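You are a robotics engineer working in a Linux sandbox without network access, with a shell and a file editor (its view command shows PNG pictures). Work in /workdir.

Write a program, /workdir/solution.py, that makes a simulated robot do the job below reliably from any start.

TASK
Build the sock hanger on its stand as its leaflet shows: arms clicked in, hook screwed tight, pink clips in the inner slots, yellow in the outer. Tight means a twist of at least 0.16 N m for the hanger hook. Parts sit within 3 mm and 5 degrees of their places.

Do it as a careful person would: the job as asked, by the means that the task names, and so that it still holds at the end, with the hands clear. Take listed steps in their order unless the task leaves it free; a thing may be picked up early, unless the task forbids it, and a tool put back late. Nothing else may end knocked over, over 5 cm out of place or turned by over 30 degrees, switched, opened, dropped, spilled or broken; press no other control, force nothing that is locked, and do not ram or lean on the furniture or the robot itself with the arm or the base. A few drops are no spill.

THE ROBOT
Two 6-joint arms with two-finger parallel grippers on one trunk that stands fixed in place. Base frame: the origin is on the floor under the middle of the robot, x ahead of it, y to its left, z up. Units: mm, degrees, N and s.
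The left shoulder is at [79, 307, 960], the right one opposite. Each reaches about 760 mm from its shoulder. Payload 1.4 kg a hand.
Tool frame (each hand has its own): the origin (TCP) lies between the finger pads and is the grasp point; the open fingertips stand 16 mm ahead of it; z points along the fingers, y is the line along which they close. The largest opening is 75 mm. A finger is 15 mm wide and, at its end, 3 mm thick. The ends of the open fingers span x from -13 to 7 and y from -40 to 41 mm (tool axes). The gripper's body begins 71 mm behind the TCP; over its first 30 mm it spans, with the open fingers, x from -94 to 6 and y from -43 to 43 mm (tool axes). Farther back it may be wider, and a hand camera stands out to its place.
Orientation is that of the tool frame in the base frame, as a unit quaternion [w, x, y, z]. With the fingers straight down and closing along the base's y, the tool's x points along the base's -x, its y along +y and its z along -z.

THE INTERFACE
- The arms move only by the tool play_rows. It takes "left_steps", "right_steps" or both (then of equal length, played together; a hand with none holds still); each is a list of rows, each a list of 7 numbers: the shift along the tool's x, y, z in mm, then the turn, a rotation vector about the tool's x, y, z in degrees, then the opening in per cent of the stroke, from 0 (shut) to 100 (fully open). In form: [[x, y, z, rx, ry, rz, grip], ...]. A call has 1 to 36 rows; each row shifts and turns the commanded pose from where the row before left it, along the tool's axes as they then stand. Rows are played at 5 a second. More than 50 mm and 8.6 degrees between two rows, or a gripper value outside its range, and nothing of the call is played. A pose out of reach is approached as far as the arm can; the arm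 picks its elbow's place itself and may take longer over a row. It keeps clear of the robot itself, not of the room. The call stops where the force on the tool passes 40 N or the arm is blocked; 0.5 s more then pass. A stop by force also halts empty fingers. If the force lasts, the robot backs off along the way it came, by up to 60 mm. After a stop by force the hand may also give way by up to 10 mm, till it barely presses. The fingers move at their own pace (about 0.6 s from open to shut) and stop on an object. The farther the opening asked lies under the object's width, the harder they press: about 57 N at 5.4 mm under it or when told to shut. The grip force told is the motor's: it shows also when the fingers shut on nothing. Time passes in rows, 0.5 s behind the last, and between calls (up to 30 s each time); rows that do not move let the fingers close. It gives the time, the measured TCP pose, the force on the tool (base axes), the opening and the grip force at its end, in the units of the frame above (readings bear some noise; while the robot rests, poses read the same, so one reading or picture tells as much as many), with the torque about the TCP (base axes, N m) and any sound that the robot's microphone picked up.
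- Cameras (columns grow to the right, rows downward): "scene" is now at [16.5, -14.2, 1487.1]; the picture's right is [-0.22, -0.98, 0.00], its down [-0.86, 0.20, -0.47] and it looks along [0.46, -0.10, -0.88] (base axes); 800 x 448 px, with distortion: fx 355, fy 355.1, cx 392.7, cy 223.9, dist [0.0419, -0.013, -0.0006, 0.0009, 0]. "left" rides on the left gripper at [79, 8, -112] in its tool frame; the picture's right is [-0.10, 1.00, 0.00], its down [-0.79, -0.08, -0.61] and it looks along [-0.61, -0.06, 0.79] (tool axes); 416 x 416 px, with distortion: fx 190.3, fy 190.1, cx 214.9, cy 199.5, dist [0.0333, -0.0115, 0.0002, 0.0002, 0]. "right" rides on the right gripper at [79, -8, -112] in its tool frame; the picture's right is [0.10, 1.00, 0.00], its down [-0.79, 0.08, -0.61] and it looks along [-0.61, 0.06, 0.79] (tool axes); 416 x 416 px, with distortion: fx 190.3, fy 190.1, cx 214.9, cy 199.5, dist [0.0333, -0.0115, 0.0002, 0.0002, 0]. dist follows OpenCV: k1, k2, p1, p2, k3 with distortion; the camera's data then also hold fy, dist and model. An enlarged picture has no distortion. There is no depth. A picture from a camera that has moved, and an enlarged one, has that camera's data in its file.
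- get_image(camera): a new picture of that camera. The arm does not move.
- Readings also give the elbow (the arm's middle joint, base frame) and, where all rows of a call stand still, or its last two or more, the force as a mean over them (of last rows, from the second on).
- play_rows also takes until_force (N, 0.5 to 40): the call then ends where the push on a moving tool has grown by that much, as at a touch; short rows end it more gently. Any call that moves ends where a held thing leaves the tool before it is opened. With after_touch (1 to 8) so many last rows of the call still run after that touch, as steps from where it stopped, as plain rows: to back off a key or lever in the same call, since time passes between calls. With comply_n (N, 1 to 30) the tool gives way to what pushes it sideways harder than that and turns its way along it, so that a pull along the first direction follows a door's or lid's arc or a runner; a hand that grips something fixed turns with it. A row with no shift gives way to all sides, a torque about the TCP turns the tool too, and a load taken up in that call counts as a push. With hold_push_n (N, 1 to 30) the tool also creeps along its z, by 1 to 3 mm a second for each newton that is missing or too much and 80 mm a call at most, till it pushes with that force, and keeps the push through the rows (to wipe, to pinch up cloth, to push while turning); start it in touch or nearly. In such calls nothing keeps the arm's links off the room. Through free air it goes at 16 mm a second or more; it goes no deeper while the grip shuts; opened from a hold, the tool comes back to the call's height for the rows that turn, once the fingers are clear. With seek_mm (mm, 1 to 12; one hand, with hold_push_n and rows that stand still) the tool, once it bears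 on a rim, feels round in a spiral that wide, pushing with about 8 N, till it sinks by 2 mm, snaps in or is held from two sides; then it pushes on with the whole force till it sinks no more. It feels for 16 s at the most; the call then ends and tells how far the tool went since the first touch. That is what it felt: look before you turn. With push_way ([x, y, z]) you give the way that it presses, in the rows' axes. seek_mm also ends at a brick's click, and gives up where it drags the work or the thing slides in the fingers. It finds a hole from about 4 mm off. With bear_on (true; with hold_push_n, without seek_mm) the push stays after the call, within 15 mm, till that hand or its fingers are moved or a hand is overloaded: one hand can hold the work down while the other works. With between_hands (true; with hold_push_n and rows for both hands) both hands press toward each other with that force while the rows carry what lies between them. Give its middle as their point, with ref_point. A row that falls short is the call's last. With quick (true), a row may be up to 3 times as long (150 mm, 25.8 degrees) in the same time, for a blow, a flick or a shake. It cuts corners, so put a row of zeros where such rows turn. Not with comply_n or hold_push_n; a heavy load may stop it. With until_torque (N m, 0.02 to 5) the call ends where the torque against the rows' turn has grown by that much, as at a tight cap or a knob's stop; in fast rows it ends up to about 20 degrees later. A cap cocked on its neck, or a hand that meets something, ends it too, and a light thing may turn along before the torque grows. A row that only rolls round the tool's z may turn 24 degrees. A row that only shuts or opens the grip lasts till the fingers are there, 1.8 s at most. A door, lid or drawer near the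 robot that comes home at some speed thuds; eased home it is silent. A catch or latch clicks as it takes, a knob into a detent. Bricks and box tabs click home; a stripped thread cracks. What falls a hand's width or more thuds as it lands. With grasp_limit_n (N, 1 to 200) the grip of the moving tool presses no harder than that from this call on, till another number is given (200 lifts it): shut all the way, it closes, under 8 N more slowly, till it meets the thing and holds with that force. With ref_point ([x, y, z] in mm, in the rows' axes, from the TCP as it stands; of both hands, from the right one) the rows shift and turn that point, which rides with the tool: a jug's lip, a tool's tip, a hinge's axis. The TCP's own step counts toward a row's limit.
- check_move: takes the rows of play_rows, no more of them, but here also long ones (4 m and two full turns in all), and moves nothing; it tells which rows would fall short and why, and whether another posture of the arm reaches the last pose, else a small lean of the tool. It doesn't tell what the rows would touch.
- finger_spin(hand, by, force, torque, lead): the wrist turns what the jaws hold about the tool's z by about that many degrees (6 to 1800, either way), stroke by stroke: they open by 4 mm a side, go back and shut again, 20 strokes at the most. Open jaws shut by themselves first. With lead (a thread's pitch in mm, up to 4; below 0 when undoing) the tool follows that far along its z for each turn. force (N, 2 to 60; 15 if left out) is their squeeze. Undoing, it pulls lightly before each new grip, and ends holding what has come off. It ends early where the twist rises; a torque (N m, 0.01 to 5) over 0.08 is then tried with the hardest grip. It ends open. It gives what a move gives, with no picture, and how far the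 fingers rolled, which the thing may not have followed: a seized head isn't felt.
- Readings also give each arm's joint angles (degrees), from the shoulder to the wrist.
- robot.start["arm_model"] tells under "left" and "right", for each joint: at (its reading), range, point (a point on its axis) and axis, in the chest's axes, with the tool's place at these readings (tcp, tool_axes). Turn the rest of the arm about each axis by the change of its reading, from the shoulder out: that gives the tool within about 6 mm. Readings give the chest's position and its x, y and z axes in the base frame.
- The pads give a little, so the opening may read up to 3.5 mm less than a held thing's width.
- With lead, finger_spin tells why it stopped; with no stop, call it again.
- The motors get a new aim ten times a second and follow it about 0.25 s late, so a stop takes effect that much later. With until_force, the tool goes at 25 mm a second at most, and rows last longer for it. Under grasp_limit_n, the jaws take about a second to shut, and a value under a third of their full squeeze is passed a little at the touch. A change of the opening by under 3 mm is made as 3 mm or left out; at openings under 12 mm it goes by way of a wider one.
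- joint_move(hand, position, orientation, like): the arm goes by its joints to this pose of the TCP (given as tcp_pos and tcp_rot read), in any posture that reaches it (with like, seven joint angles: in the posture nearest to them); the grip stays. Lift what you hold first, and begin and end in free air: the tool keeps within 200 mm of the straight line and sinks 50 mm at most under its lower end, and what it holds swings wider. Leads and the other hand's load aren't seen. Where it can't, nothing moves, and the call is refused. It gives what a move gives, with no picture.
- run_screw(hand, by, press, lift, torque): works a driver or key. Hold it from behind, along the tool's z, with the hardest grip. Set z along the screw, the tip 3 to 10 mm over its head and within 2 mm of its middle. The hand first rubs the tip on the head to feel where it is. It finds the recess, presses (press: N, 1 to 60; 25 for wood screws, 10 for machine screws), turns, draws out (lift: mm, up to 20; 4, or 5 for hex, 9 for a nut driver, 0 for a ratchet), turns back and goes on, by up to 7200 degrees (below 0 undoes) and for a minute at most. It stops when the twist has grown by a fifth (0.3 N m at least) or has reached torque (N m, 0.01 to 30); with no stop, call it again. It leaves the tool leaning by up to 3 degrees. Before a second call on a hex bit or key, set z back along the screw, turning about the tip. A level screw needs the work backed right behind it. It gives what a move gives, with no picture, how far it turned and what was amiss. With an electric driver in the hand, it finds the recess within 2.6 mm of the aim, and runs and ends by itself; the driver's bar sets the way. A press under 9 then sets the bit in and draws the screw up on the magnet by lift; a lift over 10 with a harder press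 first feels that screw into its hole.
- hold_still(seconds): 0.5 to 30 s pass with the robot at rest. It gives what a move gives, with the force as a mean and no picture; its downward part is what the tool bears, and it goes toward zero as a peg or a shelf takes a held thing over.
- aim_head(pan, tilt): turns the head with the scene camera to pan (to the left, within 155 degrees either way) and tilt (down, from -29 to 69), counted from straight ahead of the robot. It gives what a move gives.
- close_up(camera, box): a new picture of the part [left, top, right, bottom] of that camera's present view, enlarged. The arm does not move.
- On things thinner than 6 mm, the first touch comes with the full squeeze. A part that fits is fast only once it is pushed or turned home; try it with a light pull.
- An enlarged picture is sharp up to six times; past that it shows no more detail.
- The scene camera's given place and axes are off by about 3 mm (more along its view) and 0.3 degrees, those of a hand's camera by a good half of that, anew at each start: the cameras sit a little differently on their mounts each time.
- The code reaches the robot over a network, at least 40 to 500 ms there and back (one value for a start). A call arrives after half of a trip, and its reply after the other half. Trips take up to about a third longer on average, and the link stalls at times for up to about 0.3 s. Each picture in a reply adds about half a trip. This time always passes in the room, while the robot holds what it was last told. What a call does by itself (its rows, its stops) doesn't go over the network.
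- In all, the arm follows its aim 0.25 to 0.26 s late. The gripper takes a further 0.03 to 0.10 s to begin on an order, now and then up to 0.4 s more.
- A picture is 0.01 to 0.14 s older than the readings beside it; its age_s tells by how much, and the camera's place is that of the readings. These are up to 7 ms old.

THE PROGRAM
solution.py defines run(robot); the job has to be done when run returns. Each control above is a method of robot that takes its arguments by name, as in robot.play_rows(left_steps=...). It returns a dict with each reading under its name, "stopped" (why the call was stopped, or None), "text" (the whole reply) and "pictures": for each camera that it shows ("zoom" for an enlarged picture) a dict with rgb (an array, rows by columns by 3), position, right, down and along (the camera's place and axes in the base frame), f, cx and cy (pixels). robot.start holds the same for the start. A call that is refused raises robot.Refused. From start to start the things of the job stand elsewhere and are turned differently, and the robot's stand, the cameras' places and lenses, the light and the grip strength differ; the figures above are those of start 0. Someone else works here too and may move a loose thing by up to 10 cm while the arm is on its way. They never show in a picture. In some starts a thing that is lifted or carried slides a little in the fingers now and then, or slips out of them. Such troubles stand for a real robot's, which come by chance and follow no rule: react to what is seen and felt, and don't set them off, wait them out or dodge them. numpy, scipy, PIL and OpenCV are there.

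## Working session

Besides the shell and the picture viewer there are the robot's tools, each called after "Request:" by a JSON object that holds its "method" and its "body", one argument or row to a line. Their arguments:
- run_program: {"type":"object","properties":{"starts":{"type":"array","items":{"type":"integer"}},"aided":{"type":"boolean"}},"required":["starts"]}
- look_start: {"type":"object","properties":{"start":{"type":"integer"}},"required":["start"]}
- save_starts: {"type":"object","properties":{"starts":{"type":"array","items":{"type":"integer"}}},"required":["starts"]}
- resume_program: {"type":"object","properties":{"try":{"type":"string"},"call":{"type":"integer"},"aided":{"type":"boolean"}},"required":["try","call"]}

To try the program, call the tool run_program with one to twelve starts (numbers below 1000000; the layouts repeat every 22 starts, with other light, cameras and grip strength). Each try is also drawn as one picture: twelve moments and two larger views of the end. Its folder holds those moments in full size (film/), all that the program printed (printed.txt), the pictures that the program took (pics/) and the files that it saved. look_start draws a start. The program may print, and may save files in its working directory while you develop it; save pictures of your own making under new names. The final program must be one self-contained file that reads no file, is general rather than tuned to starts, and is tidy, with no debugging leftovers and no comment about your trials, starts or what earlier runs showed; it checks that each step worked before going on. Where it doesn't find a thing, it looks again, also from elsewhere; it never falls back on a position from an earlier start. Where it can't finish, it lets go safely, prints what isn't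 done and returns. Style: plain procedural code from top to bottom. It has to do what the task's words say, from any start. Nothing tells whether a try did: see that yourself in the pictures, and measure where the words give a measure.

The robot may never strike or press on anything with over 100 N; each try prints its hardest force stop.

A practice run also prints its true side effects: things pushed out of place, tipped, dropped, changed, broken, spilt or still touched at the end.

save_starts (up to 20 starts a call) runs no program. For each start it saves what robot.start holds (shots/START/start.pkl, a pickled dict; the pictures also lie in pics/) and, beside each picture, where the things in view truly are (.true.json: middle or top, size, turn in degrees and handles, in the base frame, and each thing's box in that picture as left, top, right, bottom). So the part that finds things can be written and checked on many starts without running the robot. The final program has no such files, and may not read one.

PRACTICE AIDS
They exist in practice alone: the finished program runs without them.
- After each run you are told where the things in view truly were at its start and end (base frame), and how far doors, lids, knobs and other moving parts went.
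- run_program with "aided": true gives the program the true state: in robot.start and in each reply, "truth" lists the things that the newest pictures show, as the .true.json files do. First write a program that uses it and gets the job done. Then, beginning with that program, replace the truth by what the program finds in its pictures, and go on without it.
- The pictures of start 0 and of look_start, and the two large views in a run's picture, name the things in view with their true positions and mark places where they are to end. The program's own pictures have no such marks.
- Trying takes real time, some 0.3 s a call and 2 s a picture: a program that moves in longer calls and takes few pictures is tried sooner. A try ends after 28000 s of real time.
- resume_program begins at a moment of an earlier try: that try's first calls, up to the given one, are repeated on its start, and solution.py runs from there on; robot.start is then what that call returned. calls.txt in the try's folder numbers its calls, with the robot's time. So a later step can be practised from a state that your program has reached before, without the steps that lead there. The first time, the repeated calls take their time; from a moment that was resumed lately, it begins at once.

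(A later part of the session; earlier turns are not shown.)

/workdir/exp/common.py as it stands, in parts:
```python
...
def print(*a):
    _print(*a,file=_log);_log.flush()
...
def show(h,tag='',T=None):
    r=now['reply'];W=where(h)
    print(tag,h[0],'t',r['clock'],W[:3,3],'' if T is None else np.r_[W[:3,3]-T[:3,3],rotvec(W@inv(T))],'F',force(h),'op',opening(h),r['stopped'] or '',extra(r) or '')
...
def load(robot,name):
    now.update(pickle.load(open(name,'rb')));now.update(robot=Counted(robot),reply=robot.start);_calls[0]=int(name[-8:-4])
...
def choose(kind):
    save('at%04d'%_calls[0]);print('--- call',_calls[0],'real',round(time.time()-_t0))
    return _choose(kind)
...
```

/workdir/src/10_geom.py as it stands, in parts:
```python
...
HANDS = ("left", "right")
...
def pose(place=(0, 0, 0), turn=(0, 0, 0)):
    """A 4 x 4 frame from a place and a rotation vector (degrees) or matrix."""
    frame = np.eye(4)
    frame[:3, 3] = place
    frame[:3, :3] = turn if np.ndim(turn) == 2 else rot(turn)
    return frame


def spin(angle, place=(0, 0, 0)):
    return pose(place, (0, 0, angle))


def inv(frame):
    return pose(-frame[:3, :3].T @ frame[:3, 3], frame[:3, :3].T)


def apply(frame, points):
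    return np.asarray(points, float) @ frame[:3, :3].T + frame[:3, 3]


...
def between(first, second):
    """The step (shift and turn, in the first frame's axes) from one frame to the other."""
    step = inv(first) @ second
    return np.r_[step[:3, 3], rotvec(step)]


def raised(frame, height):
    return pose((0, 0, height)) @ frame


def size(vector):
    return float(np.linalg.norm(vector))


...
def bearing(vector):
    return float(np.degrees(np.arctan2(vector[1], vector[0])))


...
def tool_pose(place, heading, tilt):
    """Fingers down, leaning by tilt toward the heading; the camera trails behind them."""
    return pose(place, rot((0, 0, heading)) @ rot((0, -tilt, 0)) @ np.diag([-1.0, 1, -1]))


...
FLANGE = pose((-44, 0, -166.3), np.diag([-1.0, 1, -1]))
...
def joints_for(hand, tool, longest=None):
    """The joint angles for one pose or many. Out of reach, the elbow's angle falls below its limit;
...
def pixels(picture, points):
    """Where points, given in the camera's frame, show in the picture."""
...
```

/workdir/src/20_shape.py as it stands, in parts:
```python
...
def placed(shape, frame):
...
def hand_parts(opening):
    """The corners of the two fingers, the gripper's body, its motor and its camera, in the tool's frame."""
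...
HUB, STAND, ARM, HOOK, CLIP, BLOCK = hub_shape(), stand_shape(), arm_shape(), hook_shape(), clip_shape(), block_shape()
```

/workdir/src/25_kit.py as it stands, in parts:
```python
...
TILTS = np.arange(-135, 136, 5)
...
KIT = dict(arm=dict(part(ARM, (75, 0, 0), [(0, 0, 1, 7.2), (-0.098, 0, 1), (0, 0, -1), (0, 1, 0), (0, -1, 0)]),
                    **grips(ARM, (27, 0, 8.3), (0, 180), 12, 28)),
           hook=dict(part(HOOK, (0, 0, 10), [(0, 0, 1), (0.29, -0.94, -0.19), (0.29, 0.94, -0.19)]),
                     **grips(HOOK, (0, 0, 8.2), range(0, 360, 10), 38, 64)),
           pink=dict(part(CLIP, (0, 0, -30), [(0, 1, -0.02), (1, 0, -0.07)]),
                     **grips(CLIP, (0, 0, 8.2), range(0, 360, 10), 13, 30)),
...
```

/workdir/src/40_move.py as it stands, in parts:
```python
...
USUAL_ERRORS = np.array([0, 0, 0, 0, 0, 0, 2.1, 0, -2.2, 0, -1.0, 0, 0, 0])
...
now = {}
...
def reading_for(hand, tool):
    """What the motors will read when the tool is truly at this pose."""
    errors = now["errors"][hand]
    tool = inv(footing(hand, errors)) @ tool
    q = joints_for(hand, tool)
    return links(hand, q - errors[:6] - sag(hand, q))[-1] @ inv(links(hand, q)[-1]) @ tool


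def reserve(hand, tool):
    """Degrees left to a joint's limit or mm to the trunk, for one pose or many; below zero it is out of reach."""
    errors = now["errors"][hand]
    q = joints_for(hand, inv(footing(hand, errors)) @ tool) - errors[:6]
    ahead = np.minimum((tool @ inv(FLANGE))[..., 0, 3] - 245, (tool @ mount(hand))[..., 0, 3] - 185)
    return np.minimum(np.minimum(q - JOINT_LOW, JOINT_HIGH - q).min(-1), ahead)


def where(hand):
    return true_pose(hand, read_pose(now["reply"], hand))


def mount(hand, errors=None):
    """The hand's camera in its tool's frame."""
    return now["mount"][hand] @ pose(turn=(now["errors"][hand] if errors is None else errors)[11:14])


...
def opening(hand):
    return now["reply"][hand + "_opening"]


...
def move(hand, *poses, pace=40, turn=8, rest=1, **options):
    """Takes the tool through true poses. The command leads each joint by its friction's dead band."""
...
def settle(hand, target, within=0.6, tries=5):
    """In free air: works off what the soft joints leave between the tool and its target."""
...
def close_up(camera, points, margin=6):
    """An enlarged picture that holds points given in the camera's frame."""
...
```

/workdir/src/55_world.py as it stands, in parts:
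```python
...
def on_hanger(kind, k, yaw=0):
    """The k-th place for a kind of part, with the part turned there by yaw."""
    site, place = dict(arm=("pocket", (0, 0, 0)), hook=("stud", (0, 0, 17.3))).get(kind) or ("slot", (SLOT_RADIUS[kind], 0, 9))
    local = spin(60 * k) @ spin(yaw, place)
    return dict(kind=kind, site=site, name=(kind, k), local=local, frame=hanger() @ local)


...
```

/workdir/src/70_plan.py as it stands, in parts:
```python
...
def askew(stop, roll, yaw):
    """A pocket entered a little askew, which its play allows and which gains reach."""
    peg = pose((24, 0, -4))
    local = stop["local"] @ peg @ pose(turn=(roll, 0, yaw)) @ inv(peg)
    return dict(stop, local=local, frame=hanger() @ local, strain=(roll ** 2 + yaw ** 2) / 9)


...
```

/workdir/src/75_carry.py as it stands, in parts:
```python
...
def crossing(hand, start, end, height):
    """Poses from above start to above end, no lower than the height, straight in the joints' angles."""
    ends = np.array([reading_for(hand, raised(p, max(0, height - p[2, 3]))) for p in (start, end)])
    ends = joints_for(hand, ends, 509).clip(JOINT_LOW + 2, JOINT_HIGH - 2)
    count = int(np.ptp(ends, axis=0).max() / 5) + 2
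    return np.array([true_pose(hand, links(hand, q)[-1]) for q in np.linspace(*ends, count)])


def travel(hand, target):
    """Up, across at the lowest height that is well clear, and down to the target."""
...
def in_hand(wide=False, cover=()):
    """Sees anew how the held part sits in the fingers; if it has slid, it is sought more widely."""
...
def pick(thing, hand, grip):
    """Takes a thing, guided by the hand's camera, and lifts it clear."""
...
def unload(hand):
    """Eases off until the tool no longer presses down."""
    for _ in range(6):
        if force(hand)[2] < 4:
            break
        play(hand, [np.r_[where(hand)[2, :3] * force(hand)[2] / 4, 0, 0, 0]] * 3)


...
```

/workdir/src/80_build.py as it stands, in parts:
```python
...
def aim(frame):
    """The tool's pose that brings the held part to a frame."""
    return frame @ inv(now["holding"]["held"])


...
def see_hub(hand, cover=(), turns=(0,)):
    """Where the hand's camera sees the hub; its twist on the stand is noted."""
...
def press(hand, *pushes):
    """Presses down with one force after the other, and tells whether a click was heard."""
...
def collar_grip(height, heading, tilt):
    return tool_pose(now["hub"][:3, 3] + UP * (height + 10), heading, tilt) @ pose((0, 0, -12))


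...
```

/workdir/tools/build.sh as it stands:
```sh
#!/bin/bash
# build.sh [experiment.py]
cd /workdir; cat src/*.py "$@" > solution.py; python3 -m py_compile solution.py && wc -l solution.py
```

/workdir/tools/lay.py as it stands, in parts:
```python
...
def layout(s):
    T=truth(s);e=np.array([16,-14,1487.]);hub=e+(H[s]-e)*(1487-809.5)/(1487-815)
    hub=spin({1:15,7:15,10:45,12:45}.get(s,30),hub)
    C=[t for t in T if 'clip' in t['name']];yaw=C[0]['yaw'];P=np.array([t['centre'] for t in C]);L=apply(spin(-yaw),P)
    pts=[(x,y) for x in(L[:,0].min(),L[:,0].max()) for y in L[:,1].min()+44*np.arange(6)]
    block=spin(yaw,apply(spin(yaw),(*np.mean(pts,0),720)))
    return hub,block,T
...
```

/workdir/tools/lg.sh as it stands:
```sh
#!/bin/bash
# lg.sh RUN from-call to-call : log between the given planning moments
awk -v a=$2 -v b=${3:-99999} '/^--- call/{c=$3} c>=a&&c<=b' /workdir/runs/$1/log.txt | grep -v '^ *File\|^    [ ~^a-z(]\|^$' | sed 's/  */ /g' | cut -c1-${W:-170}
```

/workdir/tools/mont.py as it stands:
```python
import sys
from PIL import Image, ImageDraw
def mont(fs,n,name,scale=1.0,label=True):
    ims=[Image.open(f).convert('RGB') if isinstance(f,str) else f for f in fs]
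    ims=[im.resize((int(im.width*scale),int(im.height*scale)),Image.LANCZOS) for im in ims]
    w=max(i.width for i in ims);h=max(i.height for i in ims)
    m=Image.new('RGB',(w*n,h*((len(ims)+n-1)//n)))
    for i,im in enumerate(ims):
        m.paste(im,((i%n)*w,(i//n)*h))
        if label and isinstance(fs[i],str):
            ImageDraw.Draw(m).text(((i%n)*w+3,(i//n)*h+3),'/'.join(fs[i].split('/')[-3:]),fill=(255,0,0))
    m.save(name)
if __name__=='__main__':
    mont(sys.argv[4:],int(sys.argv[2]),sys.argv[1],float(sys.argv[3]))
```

```bash
cd /workdir; grep -v '^   fit\|^   play\|^UP' runs/030_start1/log.txt | sed 's/  */ /g' | cut -c1-330
```

```text
--- call 50 real 22
DOWN (0, 0) l t 82.0 [551.42 128.19 839.79] [-1.16 -0.63 9.14 -0.34 -0.22 -0.02] F [7.8 0.2 6.4] op 10.9 
 rel [-0.44 -0.2 9.52 -0.49 0.34 -0.01]
SEEK l t 99.0 [550.22 127.66 838.09] [-2.36 -1.16 7.45 -0.86 -2.02 1.13] F [ 5.2 4.5 11.2] op 10.9 ['the left tool went since the first touch: [-0.3, 0.7, -0.6]']
 rel [ 0.24 -1.01 8.97 -2.39 0.51 1.08] twist -0.004537628635712574
DOWN (2.5, 0) l t 108.6 [551.74 130.87 839.05] [ 0.28 -0.77 6.93 -0.09 -0.11 -0.04] F [-9.2 1.3 3.4] op 10.9 
 rel [ 0.69 -0.76 8.26 -0.44 0.29 -0.32]
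SEEK l t 120.9 [552.23 129.91 832.39] [ 0.78 -1.73 0.27 -2.16 2.37 -0.84] F [ 7.2 -0.9 4. ] op 10.9 stopped in row 3 (left hand): it sank and bears again, or is held from two sides; the commanded pose is now the measured one ['the left tool went since the first touch: [0.8, 0.0, -7.0]', 'stopped in row 3 (left hand): it sank and
 rel [-0.35 -0.05 1.77 2.9 1.07 -3.62] twist 4.780226172506751
DOWN (-2.5, 0) l t 130.2 [548.86 127.15 840.48] [-1.4 -0.11 9.28 -0.44 0.36 -0.33] F [-6.2 2. 4. ] op 10.9 
 rel [-2.96 0.39 10.84 0.53 0.64 0.69]
SEEK l t 147.4 [547.83 126.77 838.85] [-2.43 -0.48 7.66 -1.61 -0.72 0.62] F [ 4. 4.7 12.8] op 10.9 ['the left tool went since the first touch: [-0.2, 0.4, -0.3]']
 rel [-3.28 0.04 11.04 -0.7 1.66 2.32] twist 3.831228066301323
DOWN (0, 2.5) l t 157.0 [546.88 128.46 840.28] [-0.82 -1.26 9.42 -0.02 0.25 0.04] F [-0.6 0.6 5.7] op 10.9 
 rel [-1.91 2.15 11.06 0.63 0.31 0.15]
SEEK l t 174.4 [546.3 129.2 838.89] [-1.4 -0.51 8.03 -2.43 -0.86 -0.66] F [ 3.8 1.8 10.9] op 10.9 ['the left tool went since the first touch: [0.0, 0.3, 0.0]']
 rel [-2.93 1.78 11.65 -0.5 3. 0.24] twist 3.50750037154266
DOWN (0, -2.5) l t 184.1 [550.45 129.11 839.49] [-2.14 -0.4 7.99 -0.36 0.46 0.01] F [3.7 0.5 5.7] op 10.9 
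 rel [-0.7 -1.25 9.78 0.03 0.73 0.21]
SEEK l t 201.5 [550.47 128.21 838.2 ] [-2.11 -1.3 6.7 -0.19 0.76 -0.84] F [-3.2 5.2 10.2] op 10.9 ['the left tool went since the first touch: [0.4, 0.1, -0.3]']
 rel [-0.29 -1.04 9.43 0.02 0.75 0.17] twist 2.744917055894275
DOWN (2, 2) l t 211.1 [550.75 130.86 838.69] [ 1.06 -1.02 7.54 -0.56 -0.09 0.11] F [-7.3 1.9 2.4] op 10.9 
 rel [ 0.36 -0.72 8.94 -0.34 1.07 -0.03]
SEEK l t 228.0 [551.78 129.87 832.12] [ 2.1 -2.01 0.97 -1.79 3.15 -1.3 ] F [-1.8 0.2 2.1] op 10.9 stopped in row 3 (left hand): it sank and bears again, or is held from two sides; the commanded pose is now the measured one ['the left tool went since the first touch: [1.0, -0.4, -7.0]', 'stopped in row 3 (left hand): it sank and 
 rel [-0.44 -0.15 2.17 2.96 1.11 -3.56] twist 4.913917324568034
DOWN (-2, 2) l t 236.3 [547.1 127.85 840.17] [-0.68 -0.19 9.49 -0.47 0.24 0.04] F [-5.3 3. 4.4] op 10.9 
 rel [-2.89 1.62 10.71 0.07 0.16 0.5 ]
SEEK l t 253.5 [546.85 126.89 838.96] [-0.93 -1.15 8.28 -1.72 -0.95 -0.15] F [-5.7 5.4 10.5] op 10.9 ['the left tool went since the first touch: [0.6, 0.1, 0.0]']
 rel [-2.83 0.96 10.69 -1.28 0.73 3.6 ] twist 0.9564850736191962
DOWN (0, 0) l t 263.0 [550.25 128.6 840.27] [-1.17 -0.86 8.55 -0.2 0. -0.2 ] F [3.2 0.2 3.6] op 10.9 
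 rel [-1.03 0.2 9.61 -0.16 0.06 0.26]
SEEK l t 280.5 [548.64 128.06 837.89] [-2.78 -1.4 6.17 -0.61 -1.93 0.96] F [-5.3 5.5 10.3] op 10.9 ['the left tool went since the first touch: [-0.1, 0.4, -0.5]']
 rel [-0.48 -0.94 9.37 -2.57 0.6 1.72] twist 0.057677643813711585
```

```bash
cd /workdir; for s in 0 1 3 4 6; do grep -h '> pocket\|^down\|into_pocket 10' runs/029_start$s/log.txt | sed 's/  */ /g' | python3 -c "
import sys,re
for l in sys.stdin:
    if 'pocket (' in l: print();print($s,l[l.index(']')+1:].strip()[:70],end=' :: ')
    elif l.startswith('down'):
        v=re.findall(r'\[([^\]]*)\]',l);d=list(map(float,v[1].split()));z=float(v[0].split()[2]);print('(%.1f %.1f z%.1f'%tuple(d[:3]),end=' ')
    else:
        v=re.findall(r'\[([^\]]*)\]',l);print('->%.1f)'%(d[2]+float(v[0].split()[2])-z),end=' ')
"; done
```

```text
0 right -> pocket ('arm', 0) [4.0, 7.1, 0.0, 0.0, 0.4, 4.2] :: (0.3 0.5 z1.4 ->-1.8) 
0 right -> pocket ('arm', 4) [0.0, 0.4] :: 
0 right -> pocket ('arm', 4) [0.0, 0.4] :: 
0 right -> pocket ('arm', 4) [0.0, 0.4] :: 
0 right -> pocket ('arm', 4) [0.0, 0.4] :: 
1 left -> pocket ('arm', 1) [3.1, 7.9, 7.0, 0.1, 0.2, 3.1] :: (-0.4 -1.7 z6.7 ->6.3) (-1.3 -0.5 z6.7 ->6.2) (-0.6 -1.3 z6.3 ->5.9) (-0.2 0.1 z7.2 ->6.8) 
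1 left -> pocket ('arm', 1) [3.1, 8.1, 7.2, 7.0, 7.2, 3.1] :: (-2.3 -1.3 z3.2 ->-1.4) 
1 left -> pocket ('arm', 3) [0.0, 3.1] :: (0.2 0.6 z0.4 ->-1.0) 
1 left -> pocket ('arm', 5) [3.1] :: (0.9 -0.2 z0.9 ->-1.5) 
1 left -> pocket ('arm', 2) [3.2, 1.0, 7.5] :: (-0.2 0.1 z-0.3 ->-1.3) 
1 left -> pocket ('arm', 0) [3.9, 8.1] :: (0.7 -0.3 z1.5 ->-1.2) 
3 right -> pocket ('arm', 5) [6.5, 0.6, 0.0, 2.7, 4.9, 9.3] :: (0.3 -0.8 z1.8 ->-1.1) 
3 left -> pocket ('arm', 3) [0.6, 2.7] :: (0.4 0.9 z1.7 ->-0.8) 
3 left -> pocket ('arm', 1) [0.4] :: (-1.4 -1.1 z0.8 ->-1.9) 
3 right -> pocket ('arm', 0) [4.1, 1.0, 8.5] :: (1.3 1.9 z0.5 ->-2.7) 
3 right -> pocket ('arm', 4) [1.0, 1.6] :: (0.2 1.9 z6.8 ->-2.7) 
3 left -> pocket ('arm', 2) [1.0] :: (-0.3 0.4 z-0.1 ->-2.2) 
4 left -> pocket ('arm', 0) [6.1, 0.0, 0.0, 0.1, 1.0, 4.3] :: (0.7 0.9 z6.4 ->6.0) (0.8 0.9 z6.1 ->5.0) (1.0 -0.3 z6.7 ->5.5) (-0.3 1.0 z1.4 ->-1.7) 
4 right -> pocket ('arm', 4) [0.0, 4.6] :: 
4 right -> pocket ('arm', 4) [0.0, 2.9] :: (-0.2 0.7 z0.6 ->-1.7) 
4 left -> pocket ('arm', 2) [0.0] :: (-0.9 -0.4 z0.4 ->-1.6) 
4 left -> pocket ('arm', 5) [1.0, 1.3, 5.3] :: (0.4 -0.3 z6.3 ->-1.8) 
4 left -> pocket ('arm', 3) [1.0, 1.3] :: (-0.7 0.1 z0.9 ->-1.5) 
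4 left -> pocket ('arm', 1) [1.0] :: (-0.1 0.0 z0.0 ->-2.0) 
6 right -> pocket ('arm', 0) [1.0, 0.1, 0.0, 0.0, 0.0, 1.0] :: (-0.4 0.8 z0.3 ->-1.7) 
6 right -> pocket ('arm', 4) [0.0, 0.0] :: (0.3 -0.2 z-0.2 ->-2.8) 
6 right -> pocket ('arm', 2) [0.0] :: (0.1 -0.1 z0.0 ->-2.0) 
6 left -> pocket ('arm', 3) [1.1, 7.5, 4.1] :: (0.6 1.3 z5.0 ->-2.4) 
6 left -> pocket ('arm', 1) [1.1, 1.1] :: (0.3 -0.8 z0.9 ->-1.4) 
6 left -> pocket ('arm', 5) [4.1] :: (0.3 -0.7 z0.7 ->-1.3) 
```

```bash
cd /workdir; cat tools/p7.py; cat tools/lay.py | head -40; ls runs/025_start0 runs/026_start0 | grep -v jpg | tr '\n' ' '
```

```text
t0=__import__('time').time()
exec(open('/workdir/tools/dev.py').read())
print('load',round(time.time()-t0,1),len(hand_points(30)[0]))
def prep(s):
    c=f'/tmp/sv{s}.pkl'
    if os.path.exists(c):now.clear();now.update(pickle.load(open(c,'rb')));return
    P=state(s);v=pixels(P,apply(inv(now['scene']),now['hub'][:3,3]))[0].astype(int)
    now['white']=np.percentile(P['rgb'][v[1]-40:v[1]+40,v[0]-40:v[0]+40].reshape(-1,3),85,axis=0).astype(np.float32)
    now.update(twist=0.0, built={}, things=[], seen=[], shunned=[], holding=None)
    globals().update(panorama=lambda:P,park=lambda h:0);survey()
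    pickle.dump({k:v for k,v in now.items() if k not in('pano',)},open(c,'wb'))
def desc(T):return '%.0f/%.0f'%(bearing(T[:3,1])-90,np.degrees(np.arctan2(-T[2,0],-T[2,2])))
if __name__=='__main__':
  for s in map(int,sys.argv[2:]):
    prep(s);print('=== layout',s,now['hub'][:2,3],len(now['things']));t0=time.time()
    for kind in COUNTS:
        for n in range(20):
            if not open_goals(kind):break
            try:thing,hand,G,stop,slant=choose(kind)
            except Trouble as e:print('TROUBLE',e);break
            final='bound' not in stop;L=now.pop('log')
            if not final or max(L)>4 or kind=='hook':print(L,kind,thing['site'],frame_of(thing)[:2,3].round(0),hand[0],desc(frame_of(thing)@G),'->',stop.get('name',stop['frame'][:2,3].round(0)),desc(stop['frame']@G),slant or '','' if final else 'VIA')
            now['things']=[t for t in now['things'] if t is not thing]
            if final:now['built'][stop['name']]=stop
            else:now['things'].append(stop)
        if kind==sys.argv[1]:break
    print(round(time.time()-t0),'s')
exec(open('/workdir/tools/dev.py').read())
H=pickle.load(open('tools/hubs.pkl','rb'))
def truth(s):
    out=[]
    for f in glob.glob(f'shots/{s}/pics/*.true.json'):
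        for t in json.load(open(f))['things']:
            if not any(t['name']==o['name'] and t['centre']==o['centre'] for o in out):out.append(t)
    return out
def layout(s):
    T=truth(s);e=np.array([16,-14,1487.]);hub=e+(H[s]-e)*(1487-809.5)/(1487-815)
    hub=spin({1:15,7:15,10:45,12:45}.get(s,30),hub)
    C=[t for t in T if 'clip' in t['name']];yaw=C[0]['yaw'];P=np.array([t['centre'] for t in C]);L=apply(spin(-yaw),P)
    pts=[(x,y) for x in(L[:,0].min(),L[:,0].max()) for y in L[:,1].min()+44*np.arange(6)]
    block=spin(yaw,apply(spin(yaw),(*np.mean(pts,0),720)))
    return hub,block,T
if __name__=='__main__':
  for s in range(22):
    hub,block,T=layout(s);clips=apply(block,[(x,y,0) for x in(-22,22) for y in np.arange(-110,111,44)])
    best=[];leg=[]
    for k in range(6):
        A=hub@spin(60*k);l=apply(inv(A),clips);best.append(np.hypot(np.clip(l[:,0]-136,0,None)+np.clip(-l[:,0],0,None),np.clip(abs(l[:,1]+1.5)-10.5,0,None)).min()-6.5)
        for x in(76,125):
            b=apply(inv(block),apply(A,(x,0,0)));leg.append(max(abs(b[0])-44,abs(b[1])-132))
    print(s,hub[:2,3].round(0),'nearest clip',np.hypot(*(clips-hub[:3,3])[:,:2].T).min().round(0),'bar-head gap',np.sort(best)[:2].round(0),'slot-block',np.sort(leg)[:3].round(0),len([t for t in T if 'clip' in t['name']]),[(t['centre'],t['yaw'],t['tilt'],t['size']) for t in T if 'hook' in t['name']])
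runs/025_start0: calls.txt film film.png pics printed.txt solution.py state.pkl  runs/026_start0: at0050.pkl at0069.pkl calls.txt film film.png log.txt pics printed.txt solution.py 
```

```bash
cd /workdir; cat > tools/r1.py <<'E'
exec(open('/workdir/tools/lay.py').read().split("if __name__")[0])
now.update(pickle.load(open('/workdir/runs/029_start0/at0050.pkl','rb')))
now['errors']={h:USUAL_ERRORS for h in HANDS}
kit=KIT['arm']
for s in range(22):
    hub,block,T=layout(s);now.update(hub=hub,twist=0);out=[]
    for k in range(6):
        row=[]
        for roll,yaw in ((0,0),(0,2),(3,0),(3,2),(5,0),(5,2),(7,2),(9,2)):
            best=-99
            for a,b in itertools.product((1,-1),(1,-1)):
                st=askew(on_hanger('arm',k),a*roll,b*yaw);tools=st['frame']@kit['grips'];u=kit['fine']&(TILTS>=-10)&(TILTS<=55)
                for h in HANDS:best=max(best,np.minimum(reserve(h,tools[u]),reserve(h,raised(tools[u],20))).max())
            row.append(round(best))
        if row[0]<14:out.append((k,row))
    print(s,hub[:2,3].round(),round(bearing(hub[:3,0])),out)
E
python3 tools/r1.py
```

```text
0 [551. -70.] 30 []
1 [537.  97.] 15 []
2 [605. -68.] 30 [(1, [-23, -14, 0, 9, 10, 16, 22, 27]), (4, [-21, -4, 3, 12, 12, 19, 24, 29])]
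3 [552. -16.] 30 []
4 [508. -13.] 30 []
5 [599. -17.] 30 [(1, [-19, -3, 4, 12, 12, 18, 23, 28]), (4, [-15, 5, 9, 16, 16, 22, 27, 31])]
6 [520. -83.] 30 []
7 [542.  90.] 15 []
8 [ 505. -124.] 30 []
9 [552. -80.] 30 []
10 [ 519. -121.] 45 []
11 [596. -20.] 30 [(1, [-17, 1, 7, 14, 14, 20, 25, 29]), (4, [-3, 8, 12, 18, 19, 24, 29, 33])]
12 [ 525. -123.] 45 []
13 [497.  36.] 30 []
14 [500. -74.] 30 []
15 [557. -64.] 30 []
16 [549. -63.] 30 []
17 [510. -68.] 30 []
18 [608. -71.] 30 [(1, [-25, -17, -4, 7, 8, 15, 21, 26]), (4, [-24, -15, -1, 10, 10, 17, 23, 28])]
19 [ 561. -120.] 30 []
20 [549. -21.] 30 []
21 [605. -61.] 30 [(1, [-23, -14, 0, 9, 10, 16, 22, 27]), (4, [-20, -2, 4, 13, 13, 19, 25, 30])]
```

```bash
cd /workdir; cat > exp/q1.py <<'E'
def main(robot):
    load(robot,'/workdir/runs/029_start1/at0050.pkl')
    thing,hand,grip,stop,slant=choose('arm')
    pick(thing,hand,grip)
    print([reserve(hand,aim(on_hanger('arm',k)['frame'])) for k in range(6)])
    k0=stop['name'][1];sg=np.sign(between(on_hanger('arm',k0)['local'],stop['local'])[3]);first=True
    for roll in (3,5,7,9,3,5,7,9,5,7):
        stop=askew(on_hanger('arm',k0),sg*roll,0)
        if first:travel(hand, raised(aim(stop["frame"]), 22))
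        else:move(hand, raised(aim(stop["frame"]), 22))
        first=False
        for height in (14.5,12):
            hub = see_hub(hand, placed(ARM, in_hand())[1])
            tool = aim(hub @ stop["local"])
            settle(hand, raised(tool, height), 0.5)
        move(hand, raised(tool, 7),raised(tool,0), pace=2.5)
        show(hand,'DOWN %s %.0f'%(roll,reserve(hand,tool)),tool)
        A=in_hand();H=see_hub(hand,placed(ARM,A)[1]);P=pose((24,0,-10));print('  rel',between(H@spin(60*k0)@P,A@P),'twist',now['twist'])
        press(hand,10)
        show(hand,'PRESS',tool)
        A=in_hand();H=see_hub(hand,placed(ARM,A)[1]);print('  rel',between(H@spin(60*k0)@P,A@P),'twist',now['twist'])
        unload(hand)
        move(hand, raised(tool, 20), pace=6)
        show(hand,'UP',tool)
E
tools/build.sh exp/common.py exp/q1.py
```

```text
1690 solution.py
```

Request:
{"method": "resume_program", "body": {
  "try": "029_start1",
  "call": 50
}}

```text
start 1: the program ran to its end; ended at 117 s after 66 calls; force stops 0; side effects: sh arm0 is still touched; picture: runs/031_start1/film.png
truly, at the start (base frame, mm): hanger arm middle [321.0, 73.0, 738.0], turned -43.0 degrees; pink hanger clip middle [418.0, -100.0, 769.0], turned -75.0 degrees; yellow hanger clip middle [429.0, -142.0, 769.0], turned -75.0 degrees; hanger arm middle [228.0, 293.0, 726.0], turned 33.0 degrees; pink hanger clip middle [472.0, -131.0, 769.0], turned -75.0 degrees; yellow hanger clip middle [460.0, -88.0, 769.0], turned -75.0 degrees; hanger arm middle [386.0, 144.0, 738.0], turned -43.0 degrees; pink hanger clip middle [503.0, -77.0, 769.0], turned -75.0 degrees; yellow hanger clip middle [514.0, -119.0, 769.0], turned -75.0 degrees; hanger arm middle [418.0, 179.0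, 738.0], turned -43.0 degrees; pink hanger clip middle [557.0, -108.0, 769.0], turned -75.0 degrees; yellow hanger clip middle [545.0, -65.0, 769.0], turned -75.0 degrees; hanger arm middle [451.0, 214.0, 738.0], turned -43.0 degrees; pink hanger clip middle [588.0, -54.0, 769.0], turned -75.0 degrees; yellow hanger clip middle [599.0, -96.0, 769.0], turned -75.0 degrees; hanger arm middle [484.0, 249.0, 738.0], turned -43.0 degrees
truly, at the end (base frame, mm): hanger arm middle [552.0, 171.0, 820.0], turned 75.0 degrees; pink hanger clip middle [418.0, -100.0, 769.0], turned -75.0 degrees; yellow hanger clip middle [429.0, -142.0, 769.0], turned -75.0 degrees; hanger arm middle [228.0, 293.0, 726.0], turned 33.0 degrees; pink hanger clip middle [472.0, -131.0, 769.0], turned -75.0 degrees; yellow hanger clip middle [460.0, -88.0, 769.0], turned -75.0 degrees; hanger arm middle [386.0, 144.0, 738.0], turned -43.0 degrees; pink hanger clip middle [503.0, -77.0, 769.0], turned -75.0 degrees; yellow hanger clip middle [514.0, -119.0, 769.0], turned -75.0 degrees; hanger arm middle [418.0, 179.0, 738.0], turned -43.0 degrees; pink hanger clip middle [557.0, -108.0, 769.0], turned -75.0 degrees; yellow hanger clip middle [545.0, -65.0, 769.0], turned -75.0 degrees; hanger arm middle [451.0, 214.0, 738.0], turned -43.0 degrees; pink hanger clip middle [588.0, -54.0, 769.0], turned -75.0 degrees; yellow hanger clip middle [599.0, -96.0, 769.0], turned -75.0 degrees; hanger arm middle [484.0, 249.0, 738.0], turned -43.0 degrees

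    raise Trouble("the hand's camera does not make out the hub")
<run_path>.Trouble: the hand's camera does not make out the hub

[]
calls 116 real 67 built 0
```

```bash
cd /workdir; grep -v '^   fit\|^   play\|^UP' runs/031_start1/log.txt | sed 's/  */ /g;s/ l t [0-9.]* \[[^]]*\]//' | cut -c1-200
```

```text
--- call 50 real 0
[np.float64(-134.06184680243848), np.float64(-25.10245509039773), np.float64(-35.365731007433794), np.float64(-16.640963438249514), np.float64(-53.38397172819337), np.float64(-146.2370922117404)]
DOWN 3 -1 [ 7.83 -1.15 10.4 -1.57 -2.08 0.52] F [-7.2 4.2 9.3] op 10.9 
 rel [ 1.89 -6.58 10.1 -5.26 0.84 3.51] twist -3.19322052449398
PRESS [ 7.64 -1.15 10. -1.57 -2.08 0.52] F [-8.1 4. 10.6] op 10.9 
 rel [ 1.84 -6.61 9.99 -5.37 0.76 3.64] twist -3.3131325339221043
DOWN 5 1 [-3.06 -1.55 1.58 -0.34 0.55 0.13] F [-4.5 1.8 3.3] op 10.9 
 rel [ 0.34 -0.14 0.57 -1.44 0.28 -2.44] twist -0.3692641183761606
PRESS [-3.44 -1.33 -1.04 -0.81 0.64 0.27] F [-2.5 3.4 10.9] op 10.9 
 rel [ 0.27 -0.4 -0.02 -1.84 0.42 -2.38] twist -0.41217329668208375
Traceback (most recent call last):
 File "solution.py", line 1663, in run
 (main if 'main' in globals() else lambda r:_run(Counted(r)))(robot)
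 ~~~~~~~~~~~~~~~~~~~~~~~~~~~~~~~~~~~~~~~~~~~~~~~~~~~~~~~~~~~~^^^^^^^
 File "solution.py", line 1679, in main
 hub = see_hub(hand, placed(ARM, in_hand())[1])
 File "solution.py", line 1343, in see_hub
 raise Trouble("the hand's camera does not make out the hub")
<run_path>.Trouble: the hand's camera does not make out the hub
```

```bash
cd /workdir; sed 's/  */ /g' runs/031_start1/log.txt | cut -c1-260 | sed -n '5,22p'; sed -n '58,75p' runs/031_start1/calls.txt | cut -c1-200
```

```text
[np.float64(-134.06184680243848), np.float64(-25.10245509039773), np.float64(-35.365731007433794), np.float64(-16.640963438249514), np.float64(-53.38397172819337), np.float64(-146.2370922117404)]
 fit 4 in_hand l 0.65 85 [-1.4 -0.15 0.3 -0.4 -1.41 -0.07]
 fit 5 see_hub l 0.93 534 [-3.9 2.81 -4.48 0.27 0.57 0.04]
 fit 6 in_hand l 0.93 81 [ 1.84 0.2 -1.28 0.46 0.92 -0.16]
 fit 7 see_hub l 0.89 509 [-0.06 0.43 -2.14 0.31 0.14 -0.04]
DOWN 3 -1 l t 89.4 [561.19 127.13 838.79] [ 7.83 -1.15 10.4 -1.57 -2.08 0.52] F [-7.2 4.2 9.3] op 10.9 
 fit 8 in_hand l 1.0 80 [ 0.19 0.22 -0.27 -0.04 0.22 -0.21]
 fit 9 see_hub l 0.95 514 [ 0.67 -1.04 -1.93 0.02 0.05 -3.19]
 rel [ 1.89 -6.58 10.1 -5.26 0.84 3.51] twist -3.19322052449398
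 play#83 main 10 l t 91.9 [560.99 127.13 838.4 ] F [-8.1 4. 10.6] op 10.9 
PRESS l t 91.9 [560.99 127.13 838.4 ] [ 7.64 -1.15 10. -1.57 -2.08 0.52] F [-8.1 4. 10.6] op 10.9 
 fit 10 in_hand l 1.0 80 [ 0.02 -0.01 -0.15 0. -0.12 -0.01]
 fit 11 see_hub l 0.94 514 [ 0.53 -0.84 -2.32 0.12 0.13 -0.12]
 rel [ 1.84 -6.61 9.99 -5.37 0.76 3.64] twist -3.3131325339221043
UP l t 95.8 [555.03 129.28 851.56] [ 1.67 1. 23.17 -0.3 -0.99 0.04] F [ 4.9 0.2 -1.7] op 10.9 
 fit 12 in_hand l 1.0 81 [ 0. -0.03 -0.43 -0.05 -0.39 0.05]
 fit 13 see_hub l 0.92 508 [ 1.49 -1.1 1.98 -0.28 -0.18 0.03]
 fit 14 in_hand l 0.99 81 [ 0.18 -0.19 -0.56 0.19 -0.29 0.12]
58 66.3 s play_rows
59 67.8 s play_rows
60 69.1 s play_rows
61 70.2 s play_rows
62 70.3 s close_up
63 71.9 s play_rows
64 76.3 s play_rows
65 77.3 s play_rows
66 77.4 s close_up
67 77.5 s close_up
68 78.6 s play_rows
69 79.5 s play_rows
70 80.5 s play_rows
71 81.5 s play_rows
72 82.4 s play_rows
73 82.5 s close_up
74 82.6 s close_up
75 83.7 s play_rows
```

```bash
cd /workdir; cat exp/m8.py; python3 - <<'E'
exec(open('/workdir/tools/lay.py').read().split("if __name__")[0])
for s in range(22):
    hub,block,T=layout(s);l=apply(inv(block),hub[:3,3]);d=np.hypot(max(0,abs(l[0])-40),max(0,abs(l[1])-130))
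    hk=[t for t in T if 'hook' in t['name']]
    print(s,hub[:2,3].round(),'block',block[:2,3].round(),round(bearing(block[:3,0])),'hub in block',l[:2].round(),'gap',round(d),[(round(size(np.array(t['centre'][:2])-hub[:2,3])),t['tilt']) for t in hk],min(round(size(np.array(t['centre'][:2])-hub[:2,3])) for t in T if t['name']=='hanger arm'))
E
```

```text
def run(robot):
    load(robot,'s7');h='left';now['width'][h]=0;now['width']['right']=75
    move('right',rest_pose('right'))
    B=spin(-68,(514,-102,720))
    for y,d in((-40,50),(-75,60)):
        T=B@tool_pose((-55,y,12),25,40)@pose((0,0,-16));print(reserve(h,T))
        move(h,raised(T,150),raised(T,30),T);settle(h,T,1)
        for i in range(1,d//10+2):
            move(h,pose(B[:3,0]*10*i)@T,pace=5);show(h,i)
        move(h,pose(B[:3,0]*(10*i-20))@T,raised(pose(B[:3,0]*(10*i-20))@T,150))
        B=pose(B[:3,0]*45)@B
    move(h,rest_pose(h))
0 [551. -70.] block [ 446. -266.] -112 hub in block [-221.   24.] gap 181 [] 217
1 [537.  97.] block [530. -92.] -75 hub in block [-181.   56.] gap 141 [] 144
2 [605. -68.] block [ 450. -226.] -97 hub in block [-176.  134.] gap 136 [] 167
3 [552. -16.] block [ 420. -248.] -79 hub in block [-203.  174.] gap 169 [] 91
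4 [508. -13.] block [ 388. -207.] -89 hub in block [-192.  123.] gap 152 [] 232
5 [599. -17.] block [ 515. -226.] -101 hub in block [-221.   43.] gap 181 [] 142
6 [520. -83.] block [ 450. -307.] -99 hub in block [-232.   34.] gap 192 [] 160
7 [542.  90.] block [534. -94.] -68 hub in block [-167.   76.] gap 127 [] 226
8 [ 505. -124.] block [ 478. -242.] -103 hub in block [-121.   -0.] gap 81 [] 129
9 [552. -80.] block [ 455. -283.] -68 hub in block [-152.  166.] gap 118 [] 155
10 [ 519. -121.] block [ 439. -200.] -160 hub in block [-102.  -47.] gap 62 [] 194
11 [596. -20.] block [ 566. -256.] -81 hub in block [-228.   66.] gap 188 [] 209
12 [ 525. -123.] block [ 375. -162.] -140 hub in block [-141.   67.] gap 101 [] 130
13 [497.  36.] block [ 461. -209.] -87 hub in block [-243.   49.] gap 203 [] 196
14 [500. -74.] block [ 385. -253.] -106 hub in block [-204.   61.] gap 164 [] 171
15 [557. -64.] block [ 560. -237.] -83 hub in block [-171.   18.] gap 131 [] 128
16 [549. -63.] block [ 540. -268.] -60 hub in block [-173.  110.] gap 133 [] 177
17 [510. -68.] block [ 513. -213.] -59 hub in block [-126.   72.] gap 86 [] 148
18 [608. -71.] block [ 466. -253.] -78 hub in block [-148.  176.] gap 117 [] 184
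19 [ 561. -120.] block [ 472. -334.] -92 hub in block [-217.   82.] gap 177 [] 176
20 [549. -21.] block [ 534. -171.] -61 hub in block [-123.   86.] gap 83 [] 204
21 [605. -61.] block [ 536. -271.] -101 hub in block [-219.   28.] gap 179 [] 153
```

```bash
cd /workdir; W=230 tools/lg.sh 029_start3 373 373 | grep -v '^ fit' | tail -32
```

```text
stroke 17 36 -127 10.01 -7.2 0.11 None
stroke 17 28 -136 11.11 -6.7 0.1 None
stroke 17 -2 -167 10.84 -6.1 0.11 None
stroke 17 -33 163 10.8 -5.4 0.06 None
stroke 18 -5 134 10.77 -6.1 0.06 None
stroke 18 -35 104 10.66 -5.0 0.06 None
stroke 19 82 96 10.63 -4.6 0.07 None
stroke 19 74 89 10.65 -4.8 0.12 None
stroke 19 67 81 10.57 -4.4 0.18 None
stroke 19 59 73 10.41 -5.9 0.15 None
stroke 19 52 66 10.36 -5.4 0.21 None
stroke 19 44 58 10.42 -6.3 0.19 None
 play#566 screw_tight r t 925.7 [548.32 -23.4 838.96] F [-13.2 -7.1 18.8] op 35.6 
stroke 19 36 49 10.34 -5.7 0.2 None
 play#569 screw_tight r t 928.0 [548.72 -24.48 838.72] F [-16.3 -9.9 19.5] op 35.6 
stroke 19 27 42 10.3 -5.9 0.14 None
 play#572 screw_tight r t 930.4 [548.66 -23.27 837.4 ] F [-21.5 -10.9 21.7] op 35.6 
stroke 19 18 33 10.39 -5.5 0.12 None
 play#575 screw_tight r t 932.6 [548.23 -21.9 837.73] F [-20.4 -8.4 20. ] op 35.6 
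stroke 19 9 24 10.29 -5.5 0.1 None
 play#578 screw_tight r t 934.9 [547.89 -20.4 838.11] F [-14. -4.5 17.8] op 35.6 
stroke 19 1 16 10.33 -5.2 0.11 None
stroke 19 -7 8 10.34 -5.0 0.08 None
stroke 19 -14 1 10.25 -4.5 0.07 None
stroke 19 -22 -7 10.28 -4.5 0.05 None
stroke 19 -30 -15 10.18 -4.4 0.08 None
stroke 19 -35 -19 10.2 -4.1 0.06 None
 play#596 screw_tight r t 949.2 [548.75 -14.18 841.79] F [-1.1 -0.2 0. ] op 65.7 ["right hand out of reach, approached as far as the arm can: row 1 (row 1: the arm can't take that pose from this posture; short by 0.0 mm and 4.0 de
 play#597 screw_tight r t 952.3 [543.12 -21.06 828.55] F [-18. -8.4 19. ] op 66.0 ['heard: pop']
 play#598 screw_tight r t 954.3 [544.75 -23.9 829.82] F [-18.1 -9.1 19.2] op 36.6 
SETBACK the hand's camera does not make out the hub
 play#604 release r t 961.5 [547.13 -16.66 872.37] F [ 3.4 1.7 -0.2] op 36.6 stopped in row 4 (right hand): the held thing left the tool; the commanded pose is now the measured one ['stopped in row 4 (right hand): the held thing l
```

```bash
cd /workdir; cat > exp/q2.py <<'E'
def main(robot):
    load(robot,'/workdir/runs/029_start3/at0050.pkl');h='right';now['width'][h]=40
    for i,T in enumerate((tool_pose((480,0,1000),50,85)@spin(-80),tool_pose((480,0,1000),50,85)@spin(80),tool_pose((480,0,1000),50,85)@spin(160*0),tool_pose((500,-50,1000),30,60))):
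        print(reserve(h,T))
        p=crossing(h,where(h),T,0);move(h,*p);move(h,T,rest=3)
        V=inv(now['scene'])@where(h);parts=hand_parts(opening(h))
        pic=close_up('scene',apply(V,np.vstack(parts)),10)
        im=cv2.resize(pic['rgb'],None,fx=1.5,fy=1.5);im=(255*(im/255.)**0.6).astype(np.uint8)
        for c in parts:
            u=pixels(pic,apply(V,c))*1.5;cv2.polylines(im,[cv2.convexHull(u.astype(np.int32))],True,(255,0,0),1)
        cv2.imwrite(f'hand{i}.png',im[:,:,::-1])
E
tools/build.sh exp/common.py exp/q2.py
```

```text
1677 solution.py
```

Request:
{"method": "resume_program", "body": {
  "try": "029_start3",
  "call": 50
}}

```text
start 3: the program ran to its end; ended at 94 s after 12 calls; force stops 0; side effects: none; picture: runs/032_start3/film.png
truly, at the start (base frame, mm): hanger arm middle [320.0, 313.0, 738.0], turned -117.0 degrees; pink hanger clip middle [308.0, -247.0, 769.0], turned -79.0 degrees; yellow hanger clip middle [316.0, -291.0, 769.0], turned -79.0 degrees; hanger arm middle [363.0, 291.0, 738.0], turned -117.0 degrees; pink hanger clip middle [360.0, -282.0, 769.0], turned -79.0 degrees; yellow hanger clip middle [352.0, -239.0, 769.0], turned -79.0 degrees; hanger arm middle [405.0, 269.0, 738.0], turned -117.0 degrees; pink hanger clip middle [395.0, -231.0, 769.0], turned -79.0 degrees; yellow hanger clip middle [403.0, -274.0, 769.0], turned -79.0 degrees; hanger arm middle [470.0, -55.0, 726.0], turned 122.0 degrees; pink hanger clip middle [446.0, -266.0, 769.0], turned -79.0 degrees; yellow hanger clip middle [438.0, -223.0, 769.0], turned -79.0 degrees; hanger arm middle [491.0, 225.0, 738.0], turned -117.0 degrees; pink hanger clip middle [481.0, -215.0, 769.0], turned -79.0 degrees; yellow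 hanger clip middle [489.0, -258.0, 769.0], turned -79.0 degrees; hanger arm middle [533.0, 203.0, 738.0], turned -117.0 degrees
truly, at the end (base frame, mm): hanger arm middle [320.0, 313.0, 738.0], turned -117.0 degrees; pink hanger clip middle [308.0, -247.0, 769.0], turned -79.0 degrees; yellow hanger clip middle [316.0, -291.0, 769.0], turned -79.0 degrees; hanger arm middle [363.0, 291.0, 738.0], turned -117.0 degrees; pink hanger clip middle [360.0, -282.0, 769.0], turned -79.0 degrees; yellow hanger clip middle [352.0, -239.0, 769.0], turned -79.0 degrees; hanger arm middle [405.0, 269.0, 738.0], turned -117.0 degrees; pink hanger clip middle [395.0, -231.0, 769.0], turned -79.0 degrees; yellow hanger clip middle [403.0, -274.0, 769.0], turned -79.0 degrees; hanger arm middle [470.0, -55.0, 726.0], turned 122.0 degrees; pink hanger clip middle [446.0, -266.0, 769.0], turned -79.0 degrees; yellow hanger clip middle [438.0, -223.0, 769.0], turned -79.0 degrees; hanger arm middle [491.0, 225.0, 738.0], turned -117.0 degrees; pink hanger clip middle [481.0, -215.0, 769.0], turned -79.0 degrees; yellow hanger clip middle [489.0, -258.0, 769.0], turned -79.0 degrees; hanger arm middle [533.0, 203.0, 738.0], turned -117.0 degrees
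[]
calls 62 real 43 built 0
```

```bash
cd /workdir; cat runs/032_start3/log.txt | cut -c1-200; python3 - <<'E'
import sys;sys.path.insert(0,'/workdir/tools')
from mont import mont
from PIL import Image
mont([Image.open(f'/workdir/runs/032_start3/hand{i}.png') for i in range(4)],2,'/tmp/a.png',0.7)
E
```

```text
35.17477369651115
38.51755683593383
45.233569795878815
71.27867895441257
```

View /tmp/a.png

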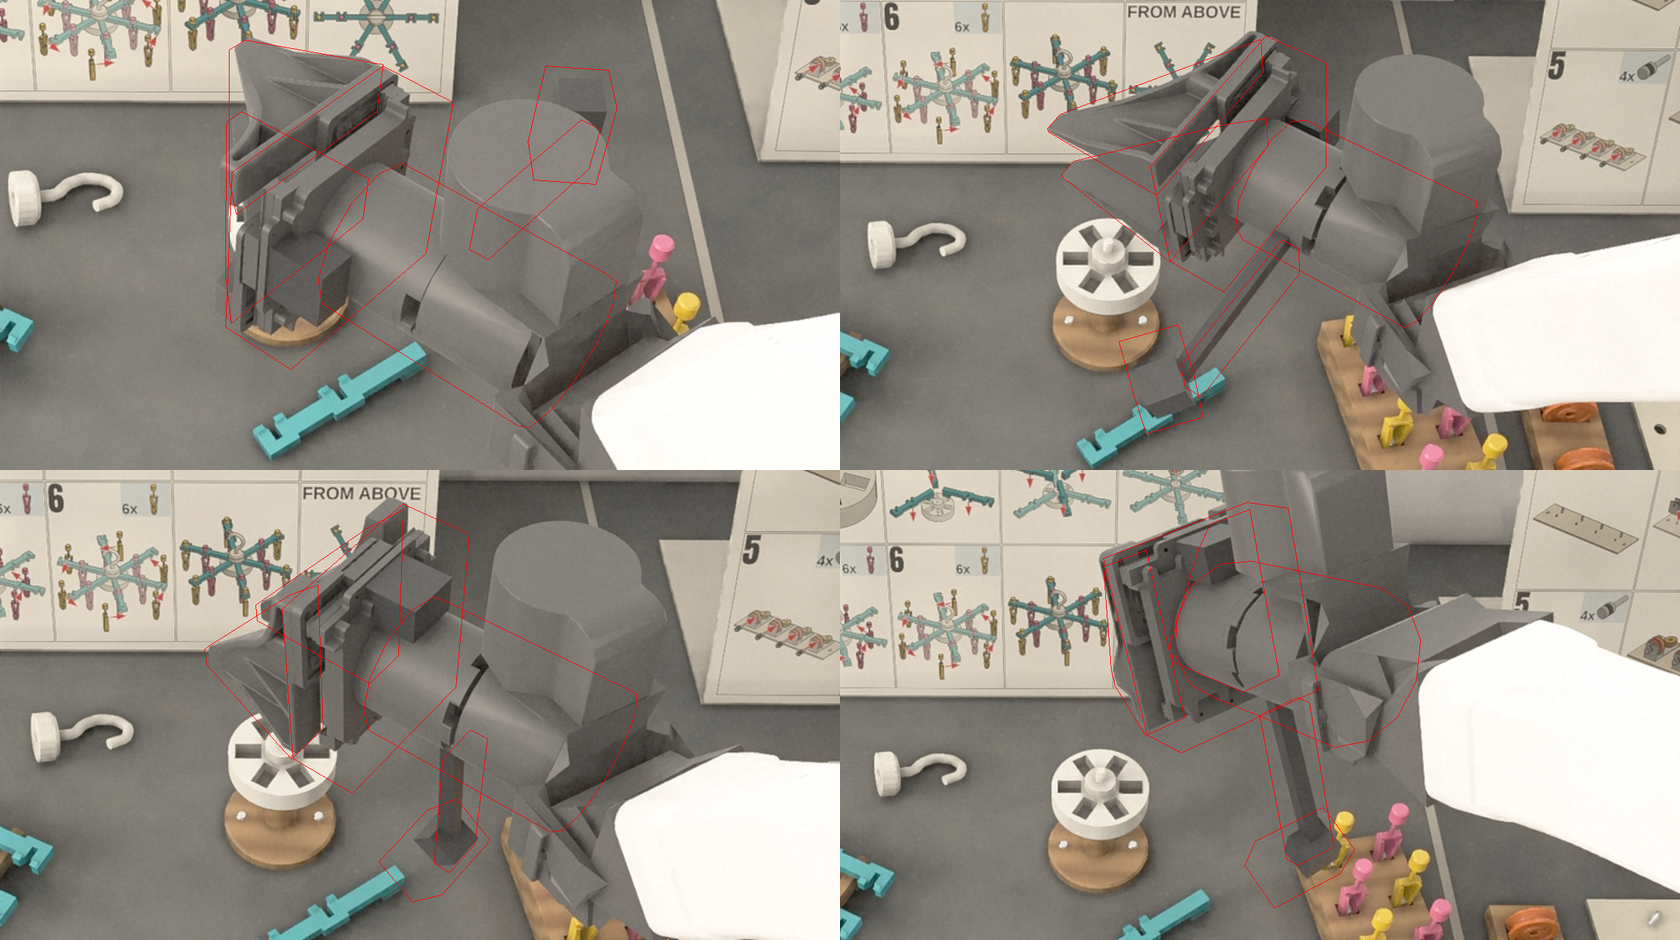

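```bash
cd /workdir; grep 'play#596' runs/029_start3/log.txt | cut -c80-600; python3 - <<'E'
exec(open('/workdir/tools/dev.py').read())
now.update(pickle.load(open('/workdir/runs/029_start3/at0373.pkl','rb')))
for h in (-45,-35,-25,30,90):
    T=collar_grip(10.3,h,50);print(h,joints_for('right',reading_for('right',T)),reserve('right',T),(T@inv(FLANGE))[:3,3],(T@mount('right'))[:3,3],T[:3,3])
print(now['errors']['right'])
s=pickle.load(open('/workdir/shots/3/start.pkl','rb'));print([(j['range']) for j in s['arm_model']['right']['joints']] if 'joints' in s['arm_model']['right'] else s['arm_model']['right'])
E
```

```text
p 65.7  ["right hand out of reach, approached as far as the arm can: row 1 (row 1: the arm can't take that pose from this posture; short by 0.0 mm and 4.0 degrees)"]
-45 [ 40.15  80.1   -5.08  81.98 141.23  80.98] -37.76794282217671 [479.28  57.86 978.11] [450.74  75.26 848.99] [549.37 -12.22 837.51]
-35 [ 40.18  67.42  38.78  57.76 138.83  65.1 ] 11.061068805463655 [467.15  43.4  978.11] [436.01  55.58 848.99] [548.34 -13.45 837.51]
-25 [ 39.46  56.84  60.44  36.55 134.66  51.07] 32.72201174820717 [457.71  27.05 978.11] [424.93  33.64 848.99] [547.53 -14.84 837.51]
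30 [29.54 41.74 93.17 -3.71 90.19 -2.28] 65.45018098645072 [462.07 -72.88 978.11] [437.87 -95.94 848.99] [547.9  -23.32 837.51]
90 [ 19.5   63.04  48.03  49.23  44.12 -63.75] 20.31061930707476 [ 555.87 -127.03  978.11] [ 563.74 -159.52  848.99] [555.87 -27.92 837.51]
[-0.61  0.25 -0.18 -1.53 -1.29  1.91 -7.25  0.72 -2.63  0.07 -0.99 -0.13  0.03  0.04]
{'at': [-38.65, 4.1, 0.0, 93.45, 82.13, 90.46, -38.33], 'range': [[-148.0, 173.0], [-88.0, 118.0], [0.0, 0.0], [2.0, 175.0], [-88.0, 88.0], [2.0, 178.0], [-118.0, 118.0]], 'point': [[60.0, -300.0, -40.9], [75.6, -312.5, 0.0], [75.6, -312.5, 0.0], [90.4, -324.3, 263.3], [286.2, -480.9, 290.6], [317.4, -505.8, 216.8], [286.5, -481.5, 181.3]], 'axis': [[0.0, 0.0, 1.0], [0.6245, 0.781, 0.0], [0.0, 0.0, 0.0], [0.6245, 0.781, 0.0], [0.6245, 0.781, 0.0], [-0.781, 0.6245, -0.0056], [-0.0006, -0.0097, -1.0]], 'slides': [False, False, False, False, False, False, False], 'tcp': [242.4, -482.5, 50.4], 'tool_axes': [[-1.0, 0.0055, 0.0006], [0.0055, 0.9999, -0.0097], [-0.0006, -0.0097, -1.0]]}
```

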